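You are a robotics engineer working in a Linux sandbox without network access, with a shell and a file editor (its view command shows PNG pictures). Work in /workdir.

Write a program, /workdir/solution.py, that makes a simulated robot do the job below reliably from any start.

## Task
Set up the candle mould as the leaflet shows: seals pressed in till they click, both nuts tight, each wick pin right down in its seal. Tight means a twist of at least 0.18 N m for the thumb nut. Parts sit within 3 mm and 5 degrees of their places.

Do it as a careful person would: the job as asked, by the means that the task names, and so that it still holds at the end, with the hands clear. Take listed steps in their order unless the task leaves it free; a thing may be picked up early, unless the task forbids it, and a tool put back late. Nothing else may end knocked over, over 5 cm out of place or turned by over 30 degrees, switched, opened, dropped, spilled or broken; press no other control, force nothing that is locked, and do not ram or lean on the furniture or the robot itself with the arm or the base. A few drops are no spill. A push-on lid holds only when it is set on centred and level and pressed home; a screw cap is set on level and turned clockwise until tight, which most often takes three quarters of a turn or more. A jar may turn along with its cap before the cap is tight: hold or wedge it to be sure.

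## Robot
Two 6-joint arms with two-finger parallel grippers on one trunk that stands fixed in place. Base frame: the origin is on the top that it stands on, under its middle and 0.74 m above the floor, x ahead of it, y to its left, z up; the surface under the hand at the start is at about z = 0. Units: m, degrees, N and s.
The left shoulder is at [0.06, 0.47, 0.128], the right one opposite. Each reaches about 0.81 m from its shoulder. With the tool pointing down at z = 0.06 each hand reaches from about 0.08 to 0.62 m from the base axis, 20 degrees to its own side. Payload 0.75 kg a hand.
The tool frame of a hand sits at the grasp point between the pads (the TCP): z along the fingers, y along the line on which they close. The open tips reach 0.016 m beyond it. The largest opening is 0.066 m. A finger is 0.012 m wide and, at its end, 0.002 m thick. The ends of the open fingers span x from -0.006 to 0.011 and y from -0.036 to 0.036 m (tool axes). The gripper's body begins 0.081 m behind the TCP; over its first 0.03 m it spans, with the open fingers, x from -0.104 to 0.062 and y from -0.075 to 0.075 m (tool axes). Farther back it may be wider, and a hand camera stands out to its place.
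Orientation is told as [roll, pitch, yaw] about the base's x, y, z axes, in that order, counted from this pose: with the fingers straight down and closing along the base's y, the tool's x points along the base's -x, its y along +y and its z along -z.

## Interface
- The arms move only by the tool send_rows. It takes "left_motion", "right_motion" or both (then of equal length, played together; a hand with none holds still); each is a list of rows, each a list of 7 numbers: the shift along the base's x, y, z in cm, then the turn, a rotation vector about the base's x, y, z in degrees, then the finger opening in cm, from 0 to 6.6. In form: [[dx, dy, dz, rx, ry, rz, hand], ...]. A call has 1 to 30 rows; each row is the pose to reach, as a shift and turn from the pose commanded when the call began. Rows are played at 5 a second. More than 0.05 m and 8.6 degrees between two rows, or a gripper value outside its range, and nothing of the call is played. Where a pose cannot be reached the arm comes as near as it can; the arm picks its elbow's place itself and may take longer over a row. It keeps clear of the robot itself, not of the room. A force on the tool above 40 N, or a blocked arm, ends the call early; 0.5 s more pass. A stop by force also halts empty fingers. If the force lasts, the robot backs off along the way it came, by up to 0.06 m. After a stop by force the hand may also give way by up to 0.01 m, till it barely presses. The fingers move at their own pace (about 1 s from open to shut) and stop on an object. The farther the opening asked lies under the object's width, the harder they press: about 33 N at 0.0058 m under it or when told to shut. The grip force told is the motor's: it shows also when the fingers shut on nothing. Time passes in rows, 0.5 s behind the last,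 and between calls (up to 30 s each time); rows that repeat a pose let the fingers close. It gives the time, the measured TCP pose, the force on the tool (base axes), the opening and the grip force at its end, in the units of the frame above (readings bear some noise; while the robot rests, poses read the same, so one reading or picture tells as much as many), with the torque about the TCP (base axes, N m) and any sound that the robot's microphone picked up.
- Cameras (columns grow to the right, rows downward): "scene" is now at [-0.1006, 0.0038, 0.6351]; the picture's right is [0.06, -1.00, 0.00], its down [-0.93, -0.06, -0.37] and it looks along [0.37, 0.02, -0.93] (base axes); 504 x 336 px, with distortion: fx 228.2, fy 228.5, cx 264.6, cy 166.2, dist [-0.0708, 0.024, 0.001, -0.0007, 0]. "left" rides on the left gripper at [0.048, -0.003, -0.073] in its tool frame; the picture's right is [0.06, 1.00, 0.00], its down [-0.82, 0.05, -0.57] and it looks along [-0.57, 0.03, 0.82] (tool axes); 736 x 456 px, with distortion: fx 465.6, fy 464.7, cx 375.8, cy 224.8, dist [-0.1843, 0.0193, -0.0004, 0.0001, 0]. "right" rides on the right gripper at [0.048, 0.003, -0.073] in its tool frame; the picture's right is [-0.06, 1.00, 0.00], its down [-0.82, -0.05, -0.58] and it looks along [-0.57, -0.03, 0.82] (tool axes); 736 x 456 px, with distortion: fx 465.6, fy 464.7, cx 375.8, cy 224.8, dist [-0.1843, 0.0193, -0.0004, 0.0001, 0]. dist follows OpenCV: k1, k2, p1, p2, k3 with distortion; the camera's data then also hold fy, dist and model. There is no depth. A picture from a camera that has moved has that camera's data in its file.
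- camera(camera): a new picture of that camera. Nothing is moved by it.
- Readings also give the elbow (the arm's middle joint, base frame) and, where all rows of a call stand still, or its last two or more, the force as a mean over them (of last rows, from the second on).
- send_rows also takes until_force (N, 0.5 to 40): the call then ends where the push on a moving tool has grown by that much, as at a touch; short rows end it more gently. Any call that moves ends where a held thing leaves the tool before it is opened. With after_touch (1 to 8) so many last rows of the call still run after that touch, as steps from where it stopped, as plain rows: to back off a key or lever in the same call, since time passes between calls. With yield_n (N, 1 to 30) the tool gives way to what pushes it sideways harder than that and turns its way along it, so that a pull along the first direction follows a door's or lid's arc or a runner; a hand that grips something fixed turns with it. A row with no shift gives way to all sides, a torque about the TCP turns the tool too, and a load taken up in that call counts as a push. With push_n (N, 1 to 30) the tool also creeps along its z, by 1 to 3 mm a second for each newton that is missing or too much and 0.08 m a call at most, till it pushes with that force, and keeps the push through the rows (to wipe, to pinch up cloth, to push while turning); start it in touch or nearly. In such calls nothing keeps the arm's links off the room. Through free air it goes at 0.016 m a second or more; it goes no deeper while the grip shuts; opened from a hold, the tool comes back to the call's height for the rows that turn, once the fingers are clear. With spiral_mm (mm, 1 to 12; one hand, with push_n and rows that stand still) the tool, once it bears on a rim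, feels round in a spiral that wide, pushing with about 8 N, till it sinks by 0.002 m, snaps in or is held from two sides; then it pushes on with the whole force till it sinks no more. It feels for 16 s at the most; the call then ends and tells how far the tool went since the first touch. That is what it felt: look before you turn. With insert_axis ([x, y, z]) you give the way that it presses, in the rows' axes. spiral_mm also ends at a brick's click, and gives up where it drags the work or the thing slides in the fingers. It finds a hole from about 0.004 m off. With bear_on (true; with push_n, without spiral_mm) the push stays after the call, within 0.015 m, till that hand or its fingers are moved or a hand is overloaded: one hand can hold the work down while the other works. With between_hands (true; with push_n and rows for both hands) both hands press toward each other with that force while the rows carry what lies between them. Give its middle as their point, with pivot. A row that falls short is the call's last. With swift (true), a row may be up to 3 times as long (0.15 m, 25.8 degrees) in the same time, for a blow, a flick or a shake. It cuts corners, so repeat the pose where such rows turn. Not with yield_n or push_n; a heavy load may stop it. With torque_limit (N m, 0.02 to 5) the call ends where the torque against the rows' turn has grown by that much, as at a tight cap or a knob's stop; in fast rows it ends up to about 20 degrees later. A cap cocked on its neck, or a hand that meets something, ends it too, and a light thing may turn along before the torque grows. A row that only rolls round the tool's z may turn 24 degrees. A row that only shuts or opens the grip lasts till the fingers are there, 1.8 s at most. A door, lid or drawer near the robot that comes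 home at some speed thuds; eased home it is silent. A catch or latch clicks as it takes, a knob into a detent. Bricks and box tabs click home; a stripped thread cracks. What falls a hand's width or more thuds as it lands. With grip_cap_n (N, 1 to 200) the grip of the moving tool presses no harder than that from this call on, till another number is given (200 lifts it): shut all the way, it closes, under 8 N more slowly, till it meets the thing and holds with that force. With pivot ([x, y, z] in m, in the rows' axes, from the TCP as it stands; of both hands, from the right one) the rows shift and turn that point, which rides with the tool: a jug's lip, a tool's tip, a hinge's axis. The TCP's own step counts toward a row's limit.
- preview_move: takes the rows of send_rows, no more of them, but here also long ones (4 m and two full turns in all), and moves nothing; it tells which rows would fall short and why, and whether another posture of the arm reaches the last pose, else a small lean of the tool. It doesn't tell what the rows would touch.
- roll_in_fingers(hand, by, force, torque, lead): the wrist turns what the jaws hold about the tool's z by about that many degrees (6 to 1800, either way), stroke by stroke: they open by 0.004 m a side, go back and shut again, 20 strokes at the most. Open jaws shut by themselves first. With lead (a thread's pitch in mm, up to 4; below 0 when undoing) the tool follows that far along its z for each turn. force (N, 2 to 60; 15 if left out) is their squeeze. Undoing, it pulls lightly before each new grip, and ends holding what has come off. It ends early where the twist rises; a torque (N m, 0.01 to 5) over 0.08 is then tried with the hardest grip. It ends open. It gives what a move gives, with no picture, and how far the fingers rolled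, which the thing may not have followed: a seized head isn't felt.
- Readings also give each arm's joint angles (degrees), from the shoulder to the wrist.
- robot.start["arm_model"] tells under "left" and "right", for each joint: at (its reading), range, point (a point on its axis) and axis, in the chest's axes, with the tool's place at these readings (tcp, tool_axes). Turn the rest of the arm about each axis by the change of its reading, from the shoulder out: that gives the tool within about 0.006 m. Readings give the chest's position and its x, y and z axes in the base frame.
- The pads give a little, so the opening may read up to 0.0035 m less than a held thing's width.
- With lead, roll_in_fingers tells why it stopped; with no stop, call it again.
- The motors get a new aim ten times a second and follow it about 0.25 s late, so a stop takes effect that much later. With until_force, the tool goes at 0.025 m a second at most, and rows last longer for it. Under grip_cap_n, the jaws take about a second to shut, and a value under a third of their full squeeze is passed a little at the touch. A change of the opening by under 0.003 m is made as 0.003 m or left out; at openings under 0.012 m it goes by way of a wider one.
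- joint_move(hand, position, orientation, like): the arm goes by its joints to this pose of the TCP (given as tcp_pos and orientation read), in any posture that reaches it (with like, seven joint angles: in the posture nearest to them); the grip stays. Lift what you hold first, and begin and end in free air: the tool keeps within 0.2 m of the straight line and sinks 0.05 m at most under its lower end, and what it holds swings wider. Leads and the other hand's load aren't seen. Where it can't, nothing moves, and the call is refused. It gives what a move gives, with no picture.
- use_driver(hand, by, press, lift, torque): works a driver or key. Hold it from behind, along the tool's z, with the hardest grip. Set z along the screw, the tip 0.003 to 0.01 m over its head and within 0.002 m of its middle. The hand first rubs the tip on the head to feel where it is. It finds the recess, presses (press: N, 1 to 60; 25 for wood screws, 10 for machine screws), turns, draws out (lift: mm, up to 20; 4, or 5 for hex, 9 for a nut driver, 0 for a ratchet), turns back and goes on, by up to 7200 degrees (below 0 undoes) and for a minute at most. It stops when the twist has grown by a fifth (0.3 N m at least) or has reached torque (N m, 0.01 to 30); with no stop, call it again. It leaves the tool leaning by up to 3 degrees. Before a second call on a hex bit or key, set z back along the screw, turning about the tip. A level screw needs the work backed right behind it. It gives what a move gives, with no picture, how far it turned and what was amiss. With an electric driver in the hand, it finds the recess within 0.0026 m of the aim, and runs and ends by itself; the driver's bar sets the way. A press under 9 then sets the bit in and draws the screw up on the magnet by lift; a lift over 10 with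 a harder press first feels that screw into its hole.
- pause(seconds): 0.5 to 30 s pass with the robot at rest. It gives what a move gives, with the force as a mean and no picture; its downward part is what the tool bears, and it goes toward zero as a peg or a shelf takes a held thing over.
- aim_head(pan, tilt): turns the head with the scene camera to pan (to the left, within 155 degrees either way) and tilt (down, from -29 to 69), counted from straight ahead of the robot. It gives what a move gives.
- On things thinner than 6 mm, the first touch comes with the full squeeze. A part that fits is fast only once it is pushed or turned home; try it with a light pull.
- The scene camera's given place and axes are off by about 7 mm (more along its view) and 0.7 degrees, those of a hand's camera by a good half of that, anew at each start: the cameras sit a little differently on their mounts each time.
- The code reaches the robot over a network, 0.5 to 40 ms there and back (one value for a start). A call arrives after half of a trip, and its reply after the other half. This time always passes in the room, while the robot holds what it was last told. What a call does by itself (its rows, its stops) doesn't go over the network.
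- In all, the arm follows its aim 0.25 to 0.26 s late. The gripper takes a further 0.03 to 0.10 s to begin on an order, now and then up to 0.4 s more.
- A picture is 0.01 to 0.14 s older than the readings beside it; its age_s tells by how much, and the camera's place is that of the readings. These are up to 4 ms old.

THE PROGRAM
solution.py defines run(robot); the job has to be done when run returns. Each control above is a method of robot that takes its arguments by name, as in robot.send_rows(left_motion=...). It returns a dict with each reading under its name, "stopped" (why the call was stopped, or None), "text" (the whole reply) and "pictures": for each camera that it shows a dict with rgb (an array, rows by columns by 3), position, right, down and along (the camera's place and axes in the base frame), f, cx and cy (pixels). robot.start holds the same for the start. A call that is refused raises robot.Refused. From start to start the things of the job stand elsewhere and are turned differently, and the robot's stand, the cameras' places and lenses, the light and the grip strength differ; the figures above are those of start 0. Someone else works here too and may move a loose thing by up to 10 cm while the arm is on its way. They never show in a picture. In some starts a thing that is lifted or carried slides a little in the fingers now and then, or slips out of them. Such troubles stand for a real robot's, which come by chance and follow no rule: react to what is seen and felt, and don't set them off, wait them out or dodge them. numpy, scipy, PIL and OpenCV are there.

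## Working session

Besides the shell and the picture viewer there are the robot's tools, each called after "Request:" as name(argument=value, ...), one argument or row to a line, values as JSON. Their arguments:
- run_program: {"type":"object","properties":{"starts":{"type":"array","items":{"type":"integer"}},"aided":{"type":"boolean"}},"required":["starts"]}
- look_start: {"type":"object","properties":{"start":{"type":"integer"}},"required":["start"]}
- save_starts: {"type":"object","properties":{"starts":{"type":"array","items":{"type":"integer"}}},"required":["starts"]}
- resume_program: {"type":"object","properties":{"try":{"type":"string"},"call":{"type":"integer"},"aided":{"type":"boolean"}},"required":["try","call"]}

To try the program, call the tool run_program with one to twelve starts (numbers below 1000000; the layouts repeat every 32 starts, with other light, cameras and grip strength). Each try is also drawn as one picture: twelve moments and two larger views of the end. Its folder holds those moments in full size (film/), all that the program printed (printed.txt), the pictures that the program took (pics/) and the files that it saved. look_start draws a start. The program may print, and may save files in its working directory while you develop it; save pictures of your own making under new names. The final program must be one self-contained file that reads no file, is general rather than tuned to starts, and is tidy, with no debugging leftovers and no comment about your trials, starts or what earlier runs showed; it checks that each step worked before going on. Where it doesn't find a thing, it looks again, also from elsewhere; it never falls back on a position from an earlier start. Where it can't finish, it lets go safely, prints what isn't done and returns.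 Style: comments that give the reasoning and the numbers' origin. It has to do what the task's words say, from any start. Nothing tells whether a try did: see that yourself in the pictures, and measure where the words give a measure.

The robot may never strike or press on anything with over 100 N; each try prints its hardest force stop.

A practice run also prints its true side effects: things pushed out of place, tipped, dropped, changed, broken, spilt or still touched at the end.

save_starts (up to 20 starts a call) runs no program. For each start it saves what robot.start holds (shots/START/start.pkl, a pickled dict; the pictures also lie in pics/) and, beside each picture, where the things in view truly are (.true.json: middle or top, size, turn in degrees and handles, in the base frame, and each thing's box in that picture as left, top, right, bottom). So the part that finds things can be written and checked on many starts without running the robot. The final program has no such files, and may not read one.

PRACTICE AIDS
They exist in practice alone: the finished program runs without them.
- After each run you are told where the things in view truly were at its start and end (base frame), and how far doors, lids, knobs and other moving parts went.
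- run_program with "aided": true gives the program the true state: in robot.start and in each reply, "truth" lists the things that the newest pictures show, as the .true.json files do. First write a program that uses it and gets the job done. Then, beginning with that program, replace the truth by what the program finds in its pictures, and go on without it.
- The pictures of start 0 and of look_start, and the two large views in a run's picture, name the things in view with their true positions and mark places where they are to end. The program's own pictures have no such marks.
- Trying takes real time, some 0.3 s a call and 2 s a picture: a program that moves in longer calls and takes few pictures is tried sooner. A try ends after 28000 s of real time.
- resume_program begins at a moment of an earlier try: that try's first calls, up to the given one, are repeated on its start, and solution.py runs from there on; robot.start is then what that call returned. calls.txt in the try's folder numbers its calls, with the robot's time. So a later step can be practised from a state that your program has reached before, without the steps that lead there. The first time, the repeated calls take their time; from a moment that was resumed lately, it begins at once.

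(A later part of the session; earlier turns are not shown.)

```bash
cd /workdir; cat src/m3_arm.py src/m4_plan.py
```

```text
# ---------------------------------------------------------------------------
# Moving an arm
# ---------------------------------------------------------------------------

# Joint stiffness in N m per radian, from the torque read against the lag while pressing.
STIFFNESS = np.array([80, 240, 240, 60, 80, 25])


def dead_band(shoulder, q):
    """How far a joint's aim has to lie from the joint before it moves down (row 0) or up
    (row 1). The band's middle and width grow with the weight on the joint; the factors
    (degrees, degrees per N m) were fitted to slow steps all over the workspace."""
    points, axes, tool = skeleton(shoulder, q)
    masses = [(1, 0.79, (points[1] + 2 * points[2]) / 3),
              (2, 0.73, points[2] + 0.62 * (points[4] - points[2])),
              (4, 0.72, apply(tool, (-0.007, 0, -0.104)))]
    load = sum((np.arange(6) <= last) * (axes * np.cross(centre - points, (0, 0, -9.81 * mass))).sum(1)
               for last, mass, centre in masses)
    middle = -load * (0, 0.145, 0.135, 0.65, 0.25, 0)
    half = (0.14, 0.19, 0.08, 0.1, 0.16, 0.1) + np.abs(load) * (0, 0.087, 0.09, 0, 0, 0)
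    return np.array([middle - half, middle + half]) * DEG


class Arm:
    """All poses and joint angles here are true ones: readings plus the offsets found by
    calibration. Only `aim`, the pose last commanded, is in the controller's terms."""

    def __init__(self, link, hand):
        self.link, self.hand = link, hand
        self.nominal = self.shoulder = pose(p=SHOULDER[hand])
        self.offset = np.zeros(6)
        self.learnt = np.zeros((2, 6))
        self.opening = OPEN
        self.aim = None
        self.mount = self.mount_by_fingers = self.mount_information = None
        # The part in the fingers, the grip it was taken with, and the tool's pose in its frame.
        self.load = self.grip = self.grasp = None

    def body(self):
        if self.load:
            return Body(self.grip.width, self.load, self.grasp)
        return Body(max(self.opening, self.read("opening")))

    def read(self, name):
        return self.link.latest[f"{self.hand}_{name}"]

    def q_read(self):
        R = Rotation.from_euler("xyz", self.read("orientation"), degrees=True).as_matrix()
        return joints_for(self.nominal, pose(R @ FINGERS_DOWN, self.read("tcp_pos")))

    def q(self):
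        return self.q_read() + self.offset

    def tool(self, q=None):
        return forward(self.shoulder, self.q() if q is None else q)

    def reach(self, M):
        """Joint angles for a tool pose, or None if they are out of range."""
        q = joints_for(self.shoulder, M)
        return q if q is not None and leeway(self.hand, q - self.offset).min() > 0 else None

    def band(self, q):
        return dead_band(self.shoulder, q) + self.learnt

    def take_charge(self, q=None):
        """Rows count from the commanded pose, which no reading tells. A joint move sets it."""
        q = self.q() if q is None else q
        aim = q - self.offset + self.band(q).mean(0)
        M = forward(self.nominal, aim)
        angles = Rotation.from_matrix(M[:3, :3] @ FINGERS_DOWN).as_euler("xyz", degrees=True)
        self.link.call("joint_move", hand=self.hand, position=M[:3, 3].tolist(),
                       orientation=angles.tolist())
        self.aim = aim

    def rows(self, start, aims):
        shifts = [gap(forward(self.nominal, start), forward(self.nominal, a)) for a in aims]
        return {f"{self.hand}_motion": [[*(s[:3] * 100).tolist(), *(s[3:] / DEG).tolist(), self.opening * 100]
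                                        for s in shifts]}

    def allows(self, q):
        """Asks the controller whether it would let the arm come down to q."""
        start, goal = self.q_read(), q - self.offset
        above = np.r_[goal[0], np.array([-10, 90, 0, 100]) * DEG, goal[5]]
        aims = [*np.linspace(start, above, 6)[1:], *np.linspace(above, goal, 5)[1:]]
        reply = self.link.call("preview_move", **self.rows(start if self.aim is None else self.aim, aims))
        short_rows = reply.get(f"{self.hand} hand would fall short", "").split("(")[0]
        return str(len(aims)) not in short_rows

    def play(self, aims, **options):
        """Sends joint aims as rows. Returns False if the robot did not get through them."""
        if self.aim is None:
            # The last call was cut short, which leaves the command about where the arm is.
            start = self.q_read()
        else:
            start = self.aim
        # send_rows refuses steps over 5 cm or 8.6 degrees (24 for a pure roll); those are split.
        steps = []
        for a, b in zip([start] + aims, aims):
            d = gap(forward(self.nominal, a), forward(self.nominal, b))
            widest = 23 * DEG if np.allclose(a[:5], b[:5]) else 8 * DEG
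            n = int(max(norm(d[:3]) / 0.047, norm(d[3:]) / widest)) + 1
            steps += [a + (b - a) * k / n for k in range(1, n + 1)]
        # Twenty rows turn less than half a circle, so their rotation vectors do not wrap.
        for k in range(0, len(steps), 20):
            reply = self.link.call("send_rows", **self.rows(start, steps[k:k + 20]), **options)
            if reply["stopped"] or any("out of reach" in key for key in reply):
                self.aim = None
                return False
            start = steps[k:k + 20][-1]
        if self.aim is not None:
            self.aim = start
        return True

    def lag(self):
        return self.band(self.q()).mean(0) if self.aim is None else self.aim - self.q_read()

    def follow(self, path, push=None, hold=1, **options):
        """Goes through the joint angles in path, one a row. Each joint's aim leads it by the
        edge of its dead band. push holds a joint torque for each row, made by aiming beyond."""
        before = here = self.q()
        low, high = self.band(here)
        lag = np.clip(self.lag(), low, high)
        heading, aims = np.zeros(6), []
        for k, q in enumerate(path):
            moving = np.abs(q - here) > 0.03 * DEG
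            heading = np.where(moving, np.sign(q - here), heading)
            here = np.where(moving, q, here)
            spring = 0 if push is None else push[k] / STIFFNESS
            side = np.where(np.abs(spring) > 0.05 * DEG, np.sign(spring), heading)
            low, high = self.band(q)
            aims.append(q - self.offset + spring + np.where(side > 0, high, np.where(side < 0, low, lag)))
        done = self.play(aims + aims[-1:] * hold, **options)
        self.link.note("follow", self.hand, before, np.array(path), heading, self.q(), self.lag(), self.learnt.copy(), push is None)  # DEV
        return done, heading * (np.abs(self.q() - before) > 0.02 * DEG)

    def move(self, path):
        """follow in free air, where what is left of the lag tells the dead band's edge."""
        done, heading = self.follow(path)
        if not done:
            raise Trouble(f"the {self.hand} arm was stopped")
        if self.aim is None:
            self.take_charge(path[-1])
            return
        miss = self.lag() - self.band(self.q())
        for row, way in enumerate((-1, 1)):
            self.learnt[row] += 0.25 * np.clip(miss[row], -DEG, DEG) * (heading == way)

    def spaced(self, corners):
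        """Rows along a polyline in joint space, easing in and out at each corner. A row is
        4 cm or 7 degrees, just within the limits of send_rows."""
        path = []
        for a, b in zip(corners, corners[1:]):
            s = np.linspace(0, 1, 25)
            poses = [self.tool(a + t * (b - a)) for t in s]
            steps = [gap(m, n) for m, n in zip(poses, poses[1:])]
            cost = np.cumsum([0] + [max(norm(d[:3]) / 0.04, norm(d[3:]) / (7 * DEG), 1e-9) for d in steps])
            n = int(np.ceil(cost[-1])) + 1
            rate = np.minimum(np.minimum(np.arange(n) + 1, n - np.arange(n)) / 2, 1)
            path += [a + t * (b - a) for t in np.interp(np.cumsum(rate) / rate.sum() * cost[-1], cost, s)]
        return path

    def line(self, goal, step, start=None):
        """Joint angles along the straight way to a tool pose, `step` metres apart."""
        start = self.tool() if start is None else start
        d = gap(start, goal)
        n = int(max(norm(d[:3]) / step, norm(d[3:]) / (5 * DEG))) + 1
        path = [joints_for(self.shoulder, nudged(start, d * k / n)) for k in range(1, n + 1)]
        if any(q is None for q in path):
            raise Trouble(f"out of the {self.hand} arm's reach")
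        return path

    def glide(self, goal, step=10 * MM):
        self.move(self.line(goal, step))

    def settle(self, goal, spot, within=0.5 * MM, lever=0.04, tries=8):
        """Brings a spot, given in the tool frame, to where it is at the goal pose. Height
        matters less and a turn counts as at the end of the lever, so that the last millimetre
        is left to the joints that have little friction."""
        for k in range(tries + 1):
            q, now = self.q(), self.tool()
            at = apply(now, spot)
            miss = np.r_[apply(goal, spot) - at, gap(now, goal)[3:]]
            if k == tries or max(norm(miss[:2]), abs(miss[2]) / 2.5, norm(miss[3:]) * lever) < within:
                self.link.note("settle", self.hand, k, miss)  # DEV
                return
            weight = np.array([1, 1, 0.5, lever, lever, lever])
            J = jacobian(self.shoulder, q, at) * weight[:, None]
            dislike = np.diag(np.array([0.02, 0.08, 0.04, 0.02, 0.005, 0.005]) ** 2) * (norm(miss[:3]) < 3 * MM)
            self.move([q + np.linalg.solve(J.T @ J + dislike + 1e-8 * np.eye(6), J.T @ (miss * weight))])

    def press(self, goal, force, step=2 * MM, hold=2):
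        """Goes straight to goal and there builds up a force (a vector, N) by aiming beyond it
        as far as the soft joints yield under that force, so that it has no sideways part."""
        path = self.line(goal, step)
        torque = jacobian(self.shoulder, path[-1])[:3].T @ force
        ramp = int(norm(force) / 4) + 1
        push = [0 * torque] * len(path) + [torque * k / ramp for k in range(1, ramp + 1)]
        return self.follow(path + path[-1:] * ramp, push, hold)[0]

    def roll(self, angle, **options):
        """Turns the last joint alone, clockwise as the hand looks if positive, in calls of less
        than half a circle. Returns False if the turn was stopped."""
        pieces = int(abs(angle) / (160 * DEG)) + 1
        for _ in range(pieces):
            if not self.play([self.aim + (0, 0, 0, 0, 0, angle / pieces)] * 2, **options):
                self.aim = self.q_read()
                return False
        return True

    def set_fingers(self, opening, **options):
        self.opening = float(np.clip(opening, 0, OPEN))
        aim = self.q_read() if self.aim is None else self.aim
        self.play([aim] * 2, **options)


class Link:
    """The robot, with the newest readings kept at hand."""

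    def __init__(self, robot):
        self.robot, self.latest, self.sounds = robot, robot.start, []
        self.note = getattr(robot, "note", lambda *a: None)  # DEV

    def call(self, name, **arguments):
        try:
            reply = getattr(self.robot, name)(**arguments)
        except self.robot.Refused as refusal:
            raise Trouble(f"{name} was refused: {refusal}") from refusal
        if "left_tcp_pos" in reply:
            self.latest = reply
        if reply.get("heard"):
            self.sounds.append(reply["heard"])
        return reply
# ---------------------------------------------------------------------------
# Choosing a grip
# ---------------------------------------------------------------------------

# Where the pads bear on a thing, in the tool frame: on the fingers' middle line, 8 mm from the tips.
PINCH = np.array([2.5, 0, 8]) * MM


class Grip:
    """A way to hold a part: the tool's pose in the part's frame and the width between the pads."""

    def __init__(self, at, azimuth, lean, width, cost, spare=16 * MM):
        R = leaning(azimuth * DEG, lean * DEG)
        self.pose = pose(R, np.array(at) * MM - R @ PINCH)
        self.lean, self.width, self.cost = lean, width, cost
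        self.wide = min(OPEN, width + spare)
        self.loose = min(OPEN, width + 7 * MM)


def pokes_of(part):
    """The shut fingertips, 8 mm beyond the pinch, on the middle of a part's top."""
    return [Grip(part.height / MM * UP - 8 * leaning(0, lean * DEG)[:, 2], 0, lean, 0, (lean / 20) ** 2)
            for lean in range(-20, 21, 10)]


def grips_of(part, relay=False):
    """Grips with the part standing upright. relay adds those that only serve to shift it."""
    if part.kind == "seal":
        return [Grip((0, 0, 24.5), 0, lean, 2 * part.r - 4.6 * MM, (lean / 50) ** 2)
                for lean in range(-50, 61, 10)]
    if part.kind == "tube":
        return [Grip((0, 0, 60), 0, lean, 2 * part.r, (lean / 50) ** 2) for lean in range(-50, 51, 10)]
    if part.kind == "nut":
        return [Grip((0, 0, 11.5), 0, lean, 28 * MM, (lean / 50) ** 2)
                for lean in (range(-30, 31, 10) if relay else [0])]
    if part.kind == "pin":
        return [Grip((0, 0, 122), 0, lean, 14 * MM, ((lean + 62) / 15) ** 2) for lean in (-70, -65, -60, -55)]
    width, z = (58 * MM, 13) if part.kind == "pan" else (18 * MM, 11.5)
    grips = [Grip((x, 0, z), azimuth, lean, width, (lean / 30) ** 2 + (x / 25) ** 2)
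             for x in (range(-45, 46, 15) if relay else (-15, 0, 15))
             for azimuth in (0, 180) for lean in range(-40 if relay else -20, 41 if relay else 21, 10)]
    if relay and part.kind == "pan":
        # Across one of the two end compartments, which lets the tool lean the other way.
        grips += [Grip((x, 0, 20), azimuth, lean, 26.5 * MM, 4 + (lean / 30) ** 2, 12 * MM)
                  for x in (-97.7, 97.7) for azimuth in (90, -90) for lean in range(-30, 31, 10)]
    return grips


class Station:
    """The arm at a part's place with a given grip: where it takes the part up or sets it down."""

    def __init__(self, arm, grip, part_pose, rise, cost):
        self.arm, self.grip, self.part_pose, self.rise, self.cost = arm, grip, part_pose, rise, cost
        self.tool, self.allowed = part_pose @ grip.pose, None

    def is_allowed(self):
        """The controller keeps the arm off the robot by rules of its own, so it is asked."""
        if self.allowed is None:
            self.allowed = self.arm.allows(self.arm.reach(self.tool))
        return self.allowed


def best_station(arm, grip, part, at, room, opening, rise):
    """The best way, if there is one, to bring this grip to a part at the pose `at`, coming
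    straight down from `rise` above. A round part may be met from any side."""
    comfort = np.array([3, 5, 15, 50, 20, 12]) * DEG
    reachable = []
    for spin in range(0, 360, 6) if part.round else [0]:
        spun = at @ pose(about_z(spin * DEG))
        low = arm.reach(spun @ grip.pose)
        high = None if low is None else arm.reach(raised(spun @ grip.pose, rise))
        if high is not None and np.abs(high - low).max() < 1:
            strain = np.maximum(1 - np.minimum(leeway(arm.hand, low), leeway(arm.hand, high)) / comfort, 0)
            reachable.append((2 * strain @ strain + 0.05 * low[5] ** 2, spun, low, high))
    best, body = None, Body(opening)
    for effort, spun, low, high in sorted(reachable, key=lambda way: way[0]):
        if best and best.cost < effort + 0.1:
            break
        tight = room.clearance(arm, low, body)
        # Being close from above is harmless, so the sideways gap is taken a little higher.
        side = room.clearance(arm, low + (high - low) * min(1, 12 * MM / rise), body) if tight > 1.5 * MM else 0
        cost = effort + max(2 - side / (10 * MM), 0) ** 2 * 2 + max(1 - tight / (3 * MM), 0)
        if side > 4 * MM and not (best and best.cost < cost):
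            best = Station(arm, grip, spun, rise, cost)
    return best
```

```bash
cd /workdir; cat src/m8_bench.py
```

```text
# ---------------------------------------------------------------------------
# Knowing the table
# ---------------------------------------------------------------------------

# A true fit has a support of 0.6 to 0.9, a chance one about 0.3.
BORNE_OUT = 0.45
# The kinds in the order in which they are searched for: the plainest first.
KINDS = ("pan", "bridge", "seal", "pin", "tube", "nut")


def sizes(*values):
    """Three lengths in millimetres and three angles in degrees, as a twist."""
    return np.array(values) * ([MM] * 3 + [DEG] * 3)


def fit_parts(view, parts, others, frame, sigma, spread, reaches=(6, 4, 3, 2)):
    """Fits parts as one body, leaving their poses as they are."""
    return Fit(view, edges_in(view, parts, others)[0], frame, sigma + 1e-6, spread, reaches)


class Bench:
    """The robot, and what it knows of the things on the table."""

    def __init__(self, robot):
        self.link = Link(robot)
        self.arms = [Arm(self.link, hand) for hand in SHOULDER]
        self.base, self.leaflet, self.block = Part("base"), Part("leaflet"), Part("block")
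        self.kit = [Part(kind, size) for kind in ("seal", "tube") for size in range(3)]
        self.kit += [Part(kind) for kind in ("pan", "bridge", "nut", "nut", "pin", "pin", "pin")]
        self.head_mount, self.neighbours, self.area = np.eye(4), [], None

    def standing(self, *but):
        return [p for p in [self.base, self.leaflet, self.block] + self.kit
                if p.pose is not None and not p.held and p not in but]

    def mould(self, *but):
        return [p for p in self.standing(*but) if p is self.base or p.placed]

    def room(self, *but, beside=None):
        """A part that has not been found may stand anywhere."""
        floor = max([p.height + 5 * MM for p in self.kit if p.pose is None], default=0)
        other = [arm_balls(arm) for arm in self.arms if beside and arm is not beside]
        return Room(self.standing(*but), self.neighbours + other, floor)

    # ----- getting about

    def drive(self, arm, goal):
        """Straight up out of a tight place, across, and straight down to the joint angles."""
        room, body = self.room(beside=arm), arm.body()
        out, down = room.way_up(arm, arm.q(), body), room.way_up(arm, goal, body)[::-1]
        corners = room.route(arm, out[-1], down[0], body)
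        if corners is None:
            raise Trouble(f"the {arm.hand} arm has no clear way")
        arm.move(out[1:] + arm.spaced(corners) + down[1:])

    def park(self, arm):
        """Straight ahead of its shoulder the arm is clear of the other and of the head's view."""
        q = arm.reach(pose(FINGERS_DOWN, (0.3, SHOULDER[arm.hand][1], 0.32)))
        if np.abs(arm.q() - q).max() > 10 * DEG:
            self.drive(arm, q)

    def go(self, arm, goal):
        for other in self.arms:
            if other is not arm:
                self.park(other)
        self.drive(arm, goal)

    # ----- looking

    def picture(self, camera):
        return self.link.call("camera", camera=camera)["pictures"][camera]

    def look(self, arm):
        view = View(self.picture(arm.hand), arm.tool() @ arm.mount)
        view.block_balls(np.vstack([POLE] + [arm_balls(a)[:10 if a is arm else None] for a in self.arms]))
        hide_fingers(view, arm.tool(), arm.read("opening"))
        view.arm, view.q_read = arm, arm.q_read()
        NOTE("view", arm.hand, view.pose, arm.tool())  # DEV
        return view

    def overview(self):
        picture = self.picture("scene")
        axes = Rotation.from_matrix(np.array([picture[name] for name in ("right", "down", "along")]).T)
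        view = View(picture, pose(axes.as_matrix(), picture["position"]) @ self.head_mount, 7 * MM)
        view.block_balls(np.vstack([POLE] + [arm_balls(arm) for arm in self.arms]))
        NOTE("view", "scene", view.pose, None)  # DEV
        return view

    def vantages(self, arm, target, distance, leans):
        """(joint angles, lean, camera place) from which the arm's camera sees the target a little
        above the middle of its picture, clear of the fingers."""
        room, found = self.room(), []
        ease = np.array([4, 5, 15, 30, 10, 8]) * DEG
        for azimuth, lean in itertools.product(range(0, 360, 20), leans):
            R = leaning(azimuth * DEG, lean * DEG)
            tool = pose(R, target - apply(pose(R) @ arm.mount, distance * np.array([0, -0.15, 1])))
            q, eye = arm.reach(tool), apply(tool, arm.mount[:3, 3])
            if (q is not None and (leeway(arm.hand, q) > ease).all() and room.clearance(arm, q, Body(OPEN)) > 0.025
                    and not hidden(target[None], eye, [self.leaflet]).any()):
                found.append((q, lean, eye))
        return found

    def look_at(self, target, distance, leans, dislike=lambda lean, eye: 0):
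        """Takes an empty hand to the vantage that is least disliked and least far to go."""
        options = [(dislike(lean, eye) + 0.3 * norm(q - arm.q()), arm, q)
                   for arm in self.arms if not arm.load for q, lean, eye in self.vantages(arm, target, distance, leans)]
        if not options:
            return None
        _, arm, q = min(options, key=lambda option: option[0])
        arm.opening = OPEN
        self.go(arm, q)
        return self.look(arm)

    # ----- the first survey

    def find_from_head(self, part):
        """For the big things. The head is turned only if they don't show."""
        for arm in self.arms:
            self.park(arm)
        for pan, tilt in ((0, 58), (15, 50), (-15, 50), (0, 66)):
            self.link.call("aim_head", pan=pan, tilt=tilt)
            view, trial = self.overview(), Part(part.kind)
            view.slack = 12 * MM
            search([trial], [view], [], np.abs(TABLE[..., 1]) < 0.4, 0)
            if trial.pose is not None:
                return trial.pose
        raise Trouble(f"the {part.name} is not to be seen")

    def calibration_poses(self, arm):
        """Vantages on the base, each chosen to tell most about the errors that those before it
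        leave open (the joints' offsets and the base's place)."""
        target = apply(self.base.pose, (0, 0, 0.03))
        options = [q for distance in (0.24, 0.3) for q, _, _ in self.vantages(arm, target, distance, range(-60, 21, 15))]
        noise = sizes(0.5, 0.5, 0.5, 0.15, 0.15, 0.15)[:, None]
        rows = [np.c_[jacobian(arm.shoulder, q, target), np.eye(6)[:, [0, 1, 5]]] / noise for q in options]
        known = np.diag(np.array([2 * DEG] * 6 + [0.01, 0.01, 2 * DEG]) ** -2)
        while options:
            k = int(np.argmax([np.linalg.slogdet(known + J.T @ J)[1] for J in rows]))
            known = known + rows[k].T @ rows.pop(k)
            yield options.pop(k)

    def calibrate_on(self, views):
        """Fits the base in each view, first from afar (the hands may be 4 cm and 12 degrees off
        their readings), then closely. Returns the sightings that agree."""
        passes = ([(sizes(40, 40, 0, 0, 0, 12), (16, 12, 9)), (np.zeros(6), (12, 8, 6, 4))],
                  [(sizes(8, 8, 0, 0, 0, 2), (9, 6, 4, 3))], [(np.zeros(6), (4, 3, 2, 2))])
        for stages in passes:
            sightings = []
            for view in views:
                seen = copy.copy(self.base)
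                for spread, reaches in stages:
                    fit = fit_parts(view, [seen], [], seen.pose, sizes(20, 20, 20, 3, 3, 3), spread, reaches)
                    seen.pose = fit.motion @ seen.pose
                if fit.count > 60:
                    sightings.append(Sighting(view.arm, view.q_read, inverse(view.pose) @ seen.pose, fit))
            self.base.pose = calibrate(self.arms, sightings, self.base.pose)
            for view in views:
                view.pose = view.arm.tool(view.q_read + view.arm.offset) @ view.arm.mount
        NOTE("calibration", [(s.arm.hand, s.misfit, s.support) for s in sightings], [(a.offset, a.shoulder, a.mount) for a in self.arms], self.base.pose)  # DEV
        return [s for s in sightings if s.misfit < 2.5 and s.support > BORNE_OUT]

    def calibrate_arms(self):
        """Five good views an arm put the hands within about 0.5 mm and 0.15 degrees."""
        views, agreeing, poses = [], [], {arm: self.calibration_poses(arm) for arm in self.arms}
        for _ in range(4):
            lacking = {arm: 5 - sum(s.arm is arm for s in agreeing) for arm in self.arms}
            if max(lacking.values()) <= 0:
                return views
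            for arm in self.arms:
                for q in itertools.islice(poses[arm], max(lacking[arm], 0)):
                    self.go(arm, q)
                    views.append(self.look(arm))
            agreeing = self.calibrate_on(views)
        if min(sum(s.arm is arm for s in agreeing) for arm in self.arms) < 4:
            raise Trouble("the views of the base do not agree")
        return views

    def survey(self):
        start = self.link.latest
        for arm in self.arms:
            arm.take_charge()
        for arm in self.arms:
            self.park(arm)
            fit_mount(arm, [(start["pictures"][arm.hand], start[f"{arm.hand}_opening"]),
                            (self.picture(arm.hand), arm.read("opening"))])
        self.leaflet.pose = self.find_from_head(self.leaflet)
        self.base.pose = self.find_from_head(self.base)
        # The kit is laid out within half a metre of the base. Beyond that, on the right, stands
        # other work, which is kept clear of as a block 11 cm high.
        x, y = self.base.pose[:2, 3]
        self.area = (np.abs(TABLE[..., 0] - x) < 0.36) & (np.abs(TABLE[..., 1] - y) < 0.53)
        self.neighbours = [Box((-200, 300), (-800, -515), (0, 110)).balls(0.02) + (x, y, 0, 0)]
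        views = self.calibrate_arms()

        # The base, now well known, shows how the head's camera sits on its mount.
        for arm in self.arms:
            self.park(arm)
        view = self.overview()
        fit = fit_parts(view, [self.base], [], view.pose, sizes(7, 7, 12, 0.7, 0.7, 0.7), sizes(25, 25, 0, 0, 0, 0))
        if fit.support > BORNE_OUT:
            self.head_mount = inverse(twist(fit.x))
            view.pose = view.pose @ self.head_mount
            self.leaflet.pose = appraise(self.leaflet, self.leaflet.pose, [view], [])[2]
        self.find(self.kit, views + [view], self.area)

        # The pins' block is the colour of the table; it lies under them.
        pins = np.array([p.pose[:2, 3] for p in self.kit if p.kind == "pin"])
        along = np.linalg.svd(pins - pins.mean(0))[2][0]
        self.block.pose = upright(*pins.mean(0), np.arctan2(along[1], along[0]))

    # ----- finding things

    def blind_spot(self, views, area, visited):
        """The middle of the largest part of the area that no view shows well."""
        behind = apply(inverse(self.leaflet.pose), TABLE)
        area = area & ((behind[..., 1] < -0.02) | (np.abs(behind[..., 0]) > 0.22))
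        for foot in (*SHOULDER.values(), (-0.12, 0)):
            area = area & (np.linalg.norm(TABLE[..., :2] - foot[:2], axis=2) > 0.13)
        lack = cv2.blur(area * np.exp(-2 * plan_view(views, "red", 0.04, [self.leaflet])[1]), (61, 61)) * area
        for spot in visited:
            lack *= np.linalg.norm(TABLE - spot * (1, 1, 0), axis=2) > 0.1
        return TABLE[np.unravel_index(lack.argmax(), lack.shape)] + 0.04 * UP

    def find(self, parts, views, area):
        """Searches the views, and looks at likely and ill-seen places till the parts are found."""
        visited = []
        while True:
            hints = []
            for kind in KINDS:
                wanted = [p for p in parts if p.kind == kind and p.pose is None]
                if wanted:
                    hints += search(wanted, views, self.standing(), area, 0.5)
            missing = [p.name for p in parts if p.pose is None]
            NOTE("find", missing, hints, [(p.name, p.pose) for p in self.standing()])  # DEV
            if not missing:
                return
            if len(visited) == 14:
                raise Trouble(f"not found: {', '.join(missing)}")
            hints = [h for h in hints if all(norm(h - spot) > 0.04 for spot in visited)]
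            visited.append(hints[0] if hints else self.blind_spot(views, area, visited))
            # At a lean of -35 degrees the camera looks straight down.
            view = self.look_at(visited[-1], 0.36, range(-55, 6, 10), lambda lean, eye: abs(lean + 30) / 15)
            views = views + [view] * (view is not None)

    def find_again(self, part):
        """Only new pictures count for a thing that has been moved or dropped."""
        last, part.pose = (self.base if part.pose is None else part).middle(), None
        for arm in self.arms:
            self.park(arm)
        views = [self.overview(), self.look_at(last * (1, 1, 0), 0.36, range(-55, 6, 10), lambda lean, eye: abs(lean + 30) / 15)]
        near = np.linalg.norm(TABLE[..., :2] - last[:2], axis=2) < 0.15
        self.find([part], [view for view in views if view], self.area | near)

    def shift_mould(self, motion):
        for part in self.mould():
            part.pose = motion @ part.pose

    def view_mould(self, but=None, apart_from=None):
        """Looks at the mould broadside from 0.26 m and brings its place up to date. Returns the view
        and how it shows the mould displaced, or None if it doesn't show it there."""
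        def dislike(lean, eye):
            side = apply(inverse(self.base.pose), eye)
            again = 0 if apart_from is None else 3 * (norm(eye - apart_from.pose[:3, 3]) < 0.1)
            return abs(lean - 5) / 20 + 2 * abs(side[0]) / norm(side[:2]) + again

        height = max(p.pose[2, 3] + p.height * (p is not self.base) for p in self.mould())
        view = self.look_at(apply(self.base.pose, (0, 0, height / 2)), 0.26 + height / 3, range(-25, 26, 10), dislike)
        if view is None:
            raise Trouble("no hand can look at the mould")
        fit = fit_parts(view, self.mould(but), self.standing(), self.base.pose, sizes(5, 5, 1, 0.1, 0.1, 3),
                        sizes(10, 10, 0, 0, 0, 4))
        NOTE("mould", fit.x, fit.support, fit.count)  # DEV
        if fit.support < BORNE_OUT:
            return view, None
        # A shift under a millimetre is more likely the arm's error than the mould's.
        share = 1 if norm(fit.x[:2]) + 0.1 * abs(fit.x[5]) > 1.2 * MM else 0.3
        moved = self.base.pose @ twist(share * fit.x * (1, 1, 0, 0, 0, 1)) @ inverse(self.base.pose)
        self.shift_mould(moved)
        return view, fit.motion @ inverse(moved)

    def find_mould(self):
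        found = self.find_from_head(self.base)
        self.shift_mould(found @ inverse(self.base.pose))
        if self.view_mould()[1] is None:
            raise Trouble("the mould is not where the head's camera showed it")
```

```bash
cd /workdir; cat src/m9_job.py
```

```text
# ---------------------------------------------------------------------------
# The job
# ---------------------------------------------------------------------------

# For each kind: the height of its underside where it can first touch the mould, the height at
# which it is let go, and the push in N that seats it. A nut is let go on the tip of its post. A
# pin is let go 14 mm high, where the fingers still clear the bridge, and then pushed down.
WAY_IN = {"seal": (17 * MM, SEAT_Z["seal"], 16), "tube": (43 * MM, SEAT_Z["tube"], 8),
          "pan": (POST_TOP, SEAT_Z["pan"], 6), "bridge": (POST_TOP, SEAT_Z["bridge"], 6),
          "nut": (POST_TOP, 148 * MM, 3), "pin": (139 * MM, 40 * MM, 0)}
LIFT = 45 * MM
HOVER = 15 * MM
NUT_PITCH = 1.25 * MM
# Where to aim when a part has failed to go in, in steps of 2.5 mm. x is the way that the
# hand's camera looks, along which it judges least well.
SECOND_AIMS = [(0, 0), (0, 0), (1, 0), (-1, 0), (0, 1), (0, -1), (2, 0), (-2, 0)]


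class Plan:
    """pick is None for a part already in hand. If not final, place is a spot on the table at
    which the part changes hands or grips."""

    def __init__(self, cost, pick, place, final):
        self.cost, self.pick, self.place, self.final = cost, pick, place, final


class Job(Bench):

    # ----- planning

    def free_spots(self, part, room, goal):
        """Poses at which the part could be set down, those on its way to the goal first."""
        places = TABLE[::14, ::14][self.area[::14, ::14]]
        detour = [norm(p - part.pose[:3, 3]) + 1.5 * norm(p - goal[:3, 3]) for p in places]
        for place in places[np.argsort(detour)]:
            for yaw in [0] if part.round else range(0, 360, 30):
                if place[0] > 0.08 and room.has_space(part, upright(*place[:2], yaw * DEG)):
                    yield upright(*place[:2], yaw * DEG)

    def plan(self, part, x, aside=False):
        """The easiest way to get the part to its seat, x along the base."""
        entry, release, _ = WAY_IN[part.kind]
        goal, room = self.base.pose @ upright(x, 0, 0, release), self.room(part)

        def usable(hands, at, rise, taking):
            found = {(arm, grip): best_station(arm, grip, part, at, room, grip.wide if taking else grip.loose, rise)
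                     for arm, grip in hands}
            return {hand: station for hand, station in found.items() if station}

        def pairs(picks, places, final):
            return sorted((Plan(hand[1].cost + place.cost + (picks[hand].cost if picks[hand] else 0), picks[hand], place, final)
                           for hand, place in places.items() if hand in picks), key=lambda plan: plan.cost)

        def holds(hands):
            held = {(arm, arm.grip): None for arm in self.arms if arm.load is part}
            return held or usable(hands, part.pose, LIFT, True)

        rise = entry - release + HOVER
        seats = usable(itertools.product(self.arms, grips_of(part)), goal, rise, False)
        picks = holds(seats)
        plans = [] if aside else pairs(picks, usable(picks, goal, rise, False) if part.held else seats, True)
        # A cost over 10 means gaps of a few millimetres; a change of grip is safer than that.
        if part.kind != "pin" and not (plans and plans[0].cost < 10):
            picks = holds(itertools.product(self.arms, grips_of(part, relay=True)))
            seats = dict(sorted(seats.items(), key=lambda item: item[1].cost + item[0][1].cost)[:8])
            relays = []
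            for spot in self.free_spots(part, room, goal) if picks else []:
                onward = pairs(usable(seats, spot, LIFT, True), seats, True)
                for plan in pairs(picks, usable(picks, spot, LIFT, False), False)[:3] if onward else []:
                    plan.cost += onward[0].cost + 5
                    relays.append(plan)
                if len(relays) > 20:
                    break
            plans = sorted(plans + relays, key=lambda plan: plan.cost)
        for plan in plans[:20]:
            if (plan.pick is None or plan.pick.is_allowed()) and plan.place.is_allowed():
                return plan
        raise Trouble(f"no grip gets the {part.name} to its seat")

    # ----- taking up

    def lookout(self, pick):
        """Above the part and, if the fingers lean forward, back far enough for the camera to see it."""
        arm, room = pick.arm, self.room()
        pinch, backward = apply(pick.tool, PINCH), np.cross(pick.tool[:3, 1], -UP)
        options = []
        for up, back in itertools.product((LIFT, 0.065, 0.09), (0, 0.02, 0.04, 0.06)):
            tool = shifted(pick.tool, up * UP + back * backward)
            q, ray = arm.reach(tool), apply(inverse(tool @ arm.mount), pinch)
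            if q is not None:
                # The picture's upper edge is at a slope of 0.5.
                unseen = max(-ray[1] / ray[2] - 0.25, 0)
                tight = max(10 * MM - room.clearance(arm, q, Body(pick.grip.wide)), 0)
                options.append((up + back + unseen + 20 * tight, q))
        return min(options, key=lambda option: option[0])[1]

    def measure(self, part, view):
        """The pose at which a close view shows a loose part, or None if it isn't there."""
        found = []
        for flip in (0,) if part.round else (0, np.pi):
            seen = copy.copy(part)
            seen.pose = part.pose @ pose(about_z(flip))
            turning = 0 if part.round else 3
            for spread in (sizes(9, 9, 3, 0, 0, turning), np.zeros(6)):
                frame = pose(p=apply(seen.pose, part.height * UP))
                fit = fit_parts(view, [seen], self.standing(part), frame, sizes(5, 5, 2, 0, 0, turning), spread)
                seen.pose = fit.motion @ seen.pose
            found.append((fit.support, seen.pose))
            NOTE("measure", part.name, flip, fit.support, fit.count, seen.pose, part.pose)  # DEV
        support, at = max(found, key=lambda item: item[0])
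        return at if support > BORNE_OUT else None

    def take(self, part, pick):
        arm, grip = pick.arm, pick.grip
        arm.opening = grip.wide
        self.go(arm, self.lookout(pick))
        seen, before = self.measure(part, self.look(arm)), part.pose
        if seen is None:
            self.find_again(part)
            raise Trouble(f"the {part.name} was not where it had been seen")
        # A height that seems wrong is the arm's error, so it counts for this grip alone.
        part.pose = upright(*seen[:2, 3], yaw_of(seen), before[2, 3])
        q = arm.reach(part.pose @ inverse(before) @ pick.tool)
        if q is None or norm(gap(before, seen)[3:]) > 1 or self.room(part).clearance(arm, q, Body(grip.wide)) < MM:
            raise Trouble(f"the {part.name} needs another grip")
        at = seen @ inverse(before) @ pick.part_pose
        tool = at @ grip.pose
        arm.glide(raised(tool, LIFT))
        arm.move(arm.line(raised(tool, 12 * MM), 10 * MM) + arm.line(tool, 4 * MM, raised(tool, 12 * MM)))
        arm.settle(tool, PINCH, 0.7 * MM)
        arm.set_fingers(0)
        # The pads give by up to 3.5 mm, and a seal squashes by an eighth.
        short = grip.width - arm.read("opening")
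        NOTE("grip", part.name, short, arm.read("grip_force"), at, arm.tool())  # DEV
        if not -2 * MM < short < 4 * MM + grip.width / 6 * (part.kind == "seal"):
            arm.set_fingers(grip.wide)
            self.withdraw(arm)
            raise Trouble(f"the fingers did not close on the {part.name}")
        arm.load, arm.grip, arm.grasp, part.held = part, copy.copy(grip), inverse(at) @ arm.tool(), True
        arm.glide(raised(tool, LIFT), 6 * MM)

    # ----- setting down

    def fit_grasp(self, arm, view):
        """How the part sits in the fingers: much as it was taken, unless it has clearly slid along
        the pads or swung about them."""
        part, tool = arm.load, arm.tool()
        if part.kind == "seal":
            part.squash = min(1, (arm.read("opening") + 0.5 * MM) / (2 * part.r - 5.4 * MM))
        swing = 0.7 if part.round else 2
        found = []
        for bonus, sigma, spread in ((0.1, sizes(1.5, 1, 1.5, 1, swing, 1), sizes(3, 1.5, 3, 0, 0, 0)),
                                     (0.0, sizes(6, 1, 6, 1, 8, 1), sizes(12, 1.5, 12, 0, 16, 0))):
            part.pose = tool @ inverse(arm.grasp)
            for _ in range(1 + (not bonus)):
                fit = fit_parts(view, [part], [], tool @ pose(p=PINCH), sigma, spread)
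                part.pose, spread = fit.motion @ part.pose, spread / 6
            found.append((fit.support + bonus, part.pose))
            NOTE("grasp", part.name, fit.support, fit.count, untwist(inverse(tool @ pose(p=PINCH)) @ part.pose @ arm.grasp @ pose(p=PINCH)), part.pose)  # DEV
        support, part.pose = max(found, key=lambda item: item[0])
        if support < BORNE_OUT:
            part.pose = tool @ inverse(arm.grasp)
        arm.grasp = arm.grip.pose = inverse(part.pose) @ tool

    def hover(self, place):
        """Carries the part to above its place and looks at it there."""
        arm = place.arm
        q = joints_for(arm.shoulder, raised(place.part_pose @ arm.grasp, place.rise))
        if q is None:
            raise Trouble(f"out of the {arm.hand} arm's reach")
        self.go(arm, q)
        view = self.look(arm)
        self.fit_grasp(arm, view)
        return view

    def lower(self, arm, at, entry, push):
        """Lowers the held part to the pose `at`. It is lined up 4 mm above `entry`, the height over
        that pose at which it can first touch, and goes on in stages so that it never bears hard
        on something that blocks it. Returns whether it got down."""
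        part, tool = arm.load, at @ arm.grasp
        if arm.reach(tool) is None or self.room(part).clearance(arm, arm.reach(tool), Body(arm.grip.width)) < -MM:
            raise Trouble(f"the {part.name} sits too badly in the fingers")
        above = raised(tool, entry + 4 * MM)
        arm.glide(above, 5 * MM)
        arm.settle(above, inverse(arm.grasp)[:3, 3], 0.4 * MM, 0.04 if part.round else 0.09)
        for height in np.arange(entry - 8 * MM, 4 * MM, -22 * MM):
            done, _ = arm.follow(arm.line(raised(tool, height), 3 * MM))
            NOTE("stage", part.name, height, gap(raised(tool, height), arm.tool()), arm.read("force"))  # DEV
            if not done or arm.tool()[2, 3] > tool[2, 3] + height + 4 * MM:
                return False
        done = arm.press(tool, -push * UP)
        NOTE("stage", part.name, 0, gap(tool, arm.tool()), arm.read("force"))  # DEV
        return done and arm.tool()[2, 3] < tool[2, 3] + 3 * MM

    def withdraw(self, arm):
        path = self.room().way_up(arm, arm.q(), Body(OPEN))[1:]
        if path:
            arm.move(arm.line(arm.tool(path[0]), 4 * MM) + path[1:])

    def let_go(self, arm, at):
        """The push is taken off first, or the hand would drop as the fingers open."""
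        part = arm.load
        arm.follow([arm.q()], hold=0)
        arm.set_fingers(arm.grip.loose)
        arm.load, part.held, part.pose, part.squash = None, False, at, 1.0

    def put_down(self, place):
        self.hover(place)
        self.lower(place.arm, place.part_pose, 4 * MM, 4)
        self.let_go(place.arm, place.part_pose)
        self.withdraw(place.arm)

    def mould_is_gone(self):
        support, weight, at = appraise(self.base, self.base.pose, [self.overview()], self.standing())
        NOTE("gone", support, weight, gap(self.base.pose, at))  # DEV
        return weight > 0.05 and (support < 0.3 or norm(gap(self.base.pose, at)[:2]) > 6 * MM)

    def put_in(self, place, misses):
        """Brings the held part into the mould. Returns the pose at which it sits there as the arm
        reckons, or None if it didn't go in and is back above."""
        arm, part = place.arm, place.arm.load
        entry, release, push = WAY_IN[part.kind]
        view = self.hover(place)
        frame = raised(place.part_pose, entry - release)
        fit = fit_parts(view, self.mould(), self.standing() + [part], frame, sizes(1.5, 1.5, 0.7, 0.05, 0.05, 0.4),
                        sizes(4, 4, 0, 0, 0, 1))
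        NOTE("local", part.name, fit.support, fit.count, gap(frame, fit.motion @ frame))  # DEV
        seen = fit.support > BORNE_OUT and fit.count > 30
        if not seen and self.mould_is_gone():
            self.find_mould()
            raise Trouble("the mould has been moved")
        at = (fit.motion if seen else np.eye(4)) @ place.part_pose
        at = at @ pose(p=(*(2.5 * MM * np.array(SECOND_AIMS[misses % len(SECOND_AIMS)])), 0))
        heard = len(self.link.sounds)
        down = self.lower(arm, at, entry - release, push)
        if part.kind == "seal":
            for harder in (24, 32):
                if "snap" not in self.link.sounds[heard:]:
                    arm.press(at @ arm.grasp, -harder * UP)
            down = "snap" in self.link.sounds[heard:]
        if down:
            return at
        arm.glide(raised(at @ arm.grasp, place.rise), 6 * MM)
        return None

    # ----- nuts and pins

    def wrench(self, arm):
        """Turns a seated nut on in steps of 2 degrees. The reading includes up to 0.1 N m of the
        joint's friction, so 0.32 leaves more than the 0.18 asked; from about 0.55 the mould would
        turn along. Returns False if the nut turns on freely or the joint runs out."""
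        tight, start = False, arm.aim[5]
        while not tight and arm.aim[5] < min(start + 50 * DEG, 170 * DEG):
            arm.roll(2 * DEG)
            tight = arm.read("torque")[2] > 0.32
            NOTE("wrench", arm.q_read()[5], arm.read("torque")[2])  # DEV
        arm.roll(arm.q_read()[5] - arm.aim[5])
        return tight

    def screw_down(self, arm, nut, at):
        """Strokes of 308 degrees, with the nut on the last joint's axis. About nine bring it down."""
        height = at[2, 3]
        for _ in range(14):
            # The fingertips stay 3.5 mm above the nut's underside, and so above the bridge.
            q = joints_for(arm.shoulder, pose(FINGERS_DOWN, (*at[:2, 3], height + 19.5 * MM)))
            if arm.aim is None:
                arm.take_charge()
            arm.roll(-155 * DEG - arm.aim[5])
            arm.settle(arm.tool(np.r_[q[:5], arm.q()[5]]), (0, 0, 10 * MM), 0.7 * MM)
            arm.set_fingers(0)
            if abs(arm.read("opening") - 26.5 * MM) > 3 * MM:
                arm.set_fingers(36 * MM)
                return False
            begun = arm.q()[5]
            free = arm.roll(308 * DEG, torque_limit=0.1)
            height = max(height - NUT_PITCH * (arm.q()[5] - begun) / (2 * np.pi), SEAT_Z["nut"])
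            NOTE("stroke", free, height, arm.q()[5] - begun, arm.read("torque"), arm.read("opening"))  # DEV
            tight = not free and self.wrench(arm)
            arm.set_fingers(36 * MM)
            if tight:
                nut.pose[2, 3] = height
                return True
        return False

    def poke(self, part, force):
        """Pushes a part that stands high in the mould down with the shut fingertips."""
        room = self.room(part)
        options = [best_station(arm, poke, part, part.pose, room, 0, 25 * MM) for arm in self.arms for poke in pokes_of(part)]
        options = sorted(filter(None, options), key=lambda s: s.cost + s.grip.cost + norm(s.arm.tool()[:3, 3] - s.tool[:3, 3]) * 4)
        station = next((s for s in options[:6] if s.is_allowed()), None)
        if station is None:
            raise Trouble(f"no finger gets at the {part.name}")
        arm, above = station.arm, raised(station.tool, 20 * MM)
        arm.opening = 0
        self.go(arm, arm.reach(above))
        arm.settle(raised(station.tool, 16 * MM), (0, 0, 16 * MM), 0.7 * MM)
        arm.press(station.tool, -force * UP, 1.5 * MM)
        NOTE("poke", gap(station.tool, arm.tool()), arm.read("force"))  # DEV
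        arm.glide(above)

    # ----- checking

    def excess_height(self, part):
        """How much higher than its pose in the mould the part is seen, or None if it isn't seen
        there from either of two places."""
        view = None
        for _ in range(2):
            view, displaced = self.view_mould(part, view)
            if displaced is None:
                self.find_mould()
                continue
            seen = copy.copy(part)
            seen.pose = displaced @ part.pose
            fit = fit_parts(view, [seen], self.standing(part), pose(p=seen.middle()), sizes(0.8, 0.8, 6, 0.3, 0.3, 0.3),
                            sizes(1.5, 1.5, 12, 0, 0, 0))
            NOTE("seated", part.name, fit.support, fit.count, fit.x)  # DEV
            if fit.support > BORNE_OUT:
                return fit.x[2]
        return None

    def finish(self, arm, part, at, x):
        """Lets go of a part that has gone in, drives it home, and checks that it sits right."""
        self.let_go(arm, self.base.pose @ upright(x, 0, 0, at[2, 3]))
        part.placed = True
        home = part.kind != "nut" or self.screw_down(arm, part, at)
        self.withdraw(arm)
        part.pose[2, 3] = SEAT_Z[part.kind]
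        if part.kind == "pin":
            self.poke(part, 4)
        excess = self.excess_height(part)
        if home and excess is not None and abs(excess) < 2.5 * MM:
            return
        part.placed = False
        if excess is None:
            self.find_again(part)
        else:
            part.pose = raised(part.pose, excess)
        raise Trouble(f"the {part.name} does not sit right")

    def recover(self):
        """After a stop: forgets a part that has left the fingers, and gets the hands into free air."""
        for arm in self.arms:
            if arm.load:
                self.link.call("pause", seconds=1.5)
                if arm.read("opening") < arm.grip.width * 0.6:
                    part, arm.load = arm.load, None
                    part.held, part.squash = False, 1.0
                    part.pose = arm.tool() @ inverse(arm.grasp)
                    self.find_again(part)

    def install(self, part, x):
        misses, aside = 0, False
        for _ in range(16):
            try:
                if part.pose is None:
                    self.find_again(part)
                plan = self.plan(part, x, aside and part.held)
                NOTE("plan", part.name, plan.cost, plan.final, plan.place.arm.hand, plan.place.grip.lean, plan.place.part_pose)  # DEV
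                aside = False
                if plan.pick:
                    self.take(part, plan.pick)
                if not plan.final:
                    self.put_down(plan.place)
                    continue
                at = self.put_in(plan.place, misses)
                if at is not None:
                    return self.finish(plan.place.arm, part, at, x)
                misses += 1
                if self.view_mould()[1] is None:
                    self.find_mould()
            except Trouble as trouble:
                print(f"{part.name}: {trouble}")
                NOTE("trouble", str(trouble))  # DEV
                self.recover()
        raise Trouble(f"the {part.name} could not be put in")

    def easiest(self, jobs):
        costs = []
        for job in jobs if len(jobs) > 1 else []:
            try:
                costs.append(self.plan(*job).cost)
            except Trouble:
                costs.append(np.inf)
            if costs[-1] < 3:
                break
        return jobs[int(np.argmin(costs or [0]))]

    def step(self, kind):
        """One step of the leaflet. Within it, whatever is easiest goes first, which also makes
        room for the rest."""
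        while True:
            loose = [p for p in self.kit if p.kind == kind and not p.placed]
            if not loose:
                return
            filled = [apply(inverse(self.base.pose), p.middle())[0] for p in self.kit if p.kind == kind and p.placed]
            empty = [x for x in {"nut": (-POST_X, POST_X), "pin": SOCKET_X[::-1]}.get(kind, (0,))
                     if all(abs(x - other) > 0.02 for other in filled)]
            # The hand comes from the small end with the pins, so the far ones go in first.
            jobs = [(p, x) for p in loose for x in ([SOCKET_X[p.size]] if p.r else empty[:1 if kind == "pin" else 2])]
            self.install(*self.easiest(jobs))

    def clear_hands(self):
        for arm in self.arms:
            self.park(arm)


def run(robot):
    job = Job(robot)
    try:
        job.survey()
        for kind in ("seal", "tube", "pan", "bridge", "nut", "pin"):
            job.step(kind)
        print("The mould is set up.")
    except Trouble as trouble:
        print(f"Stopped: {trouble}. Not done: {', '.join(p.name for p in job.kit if not p.placed)}.")
    job.clear_hands()
```

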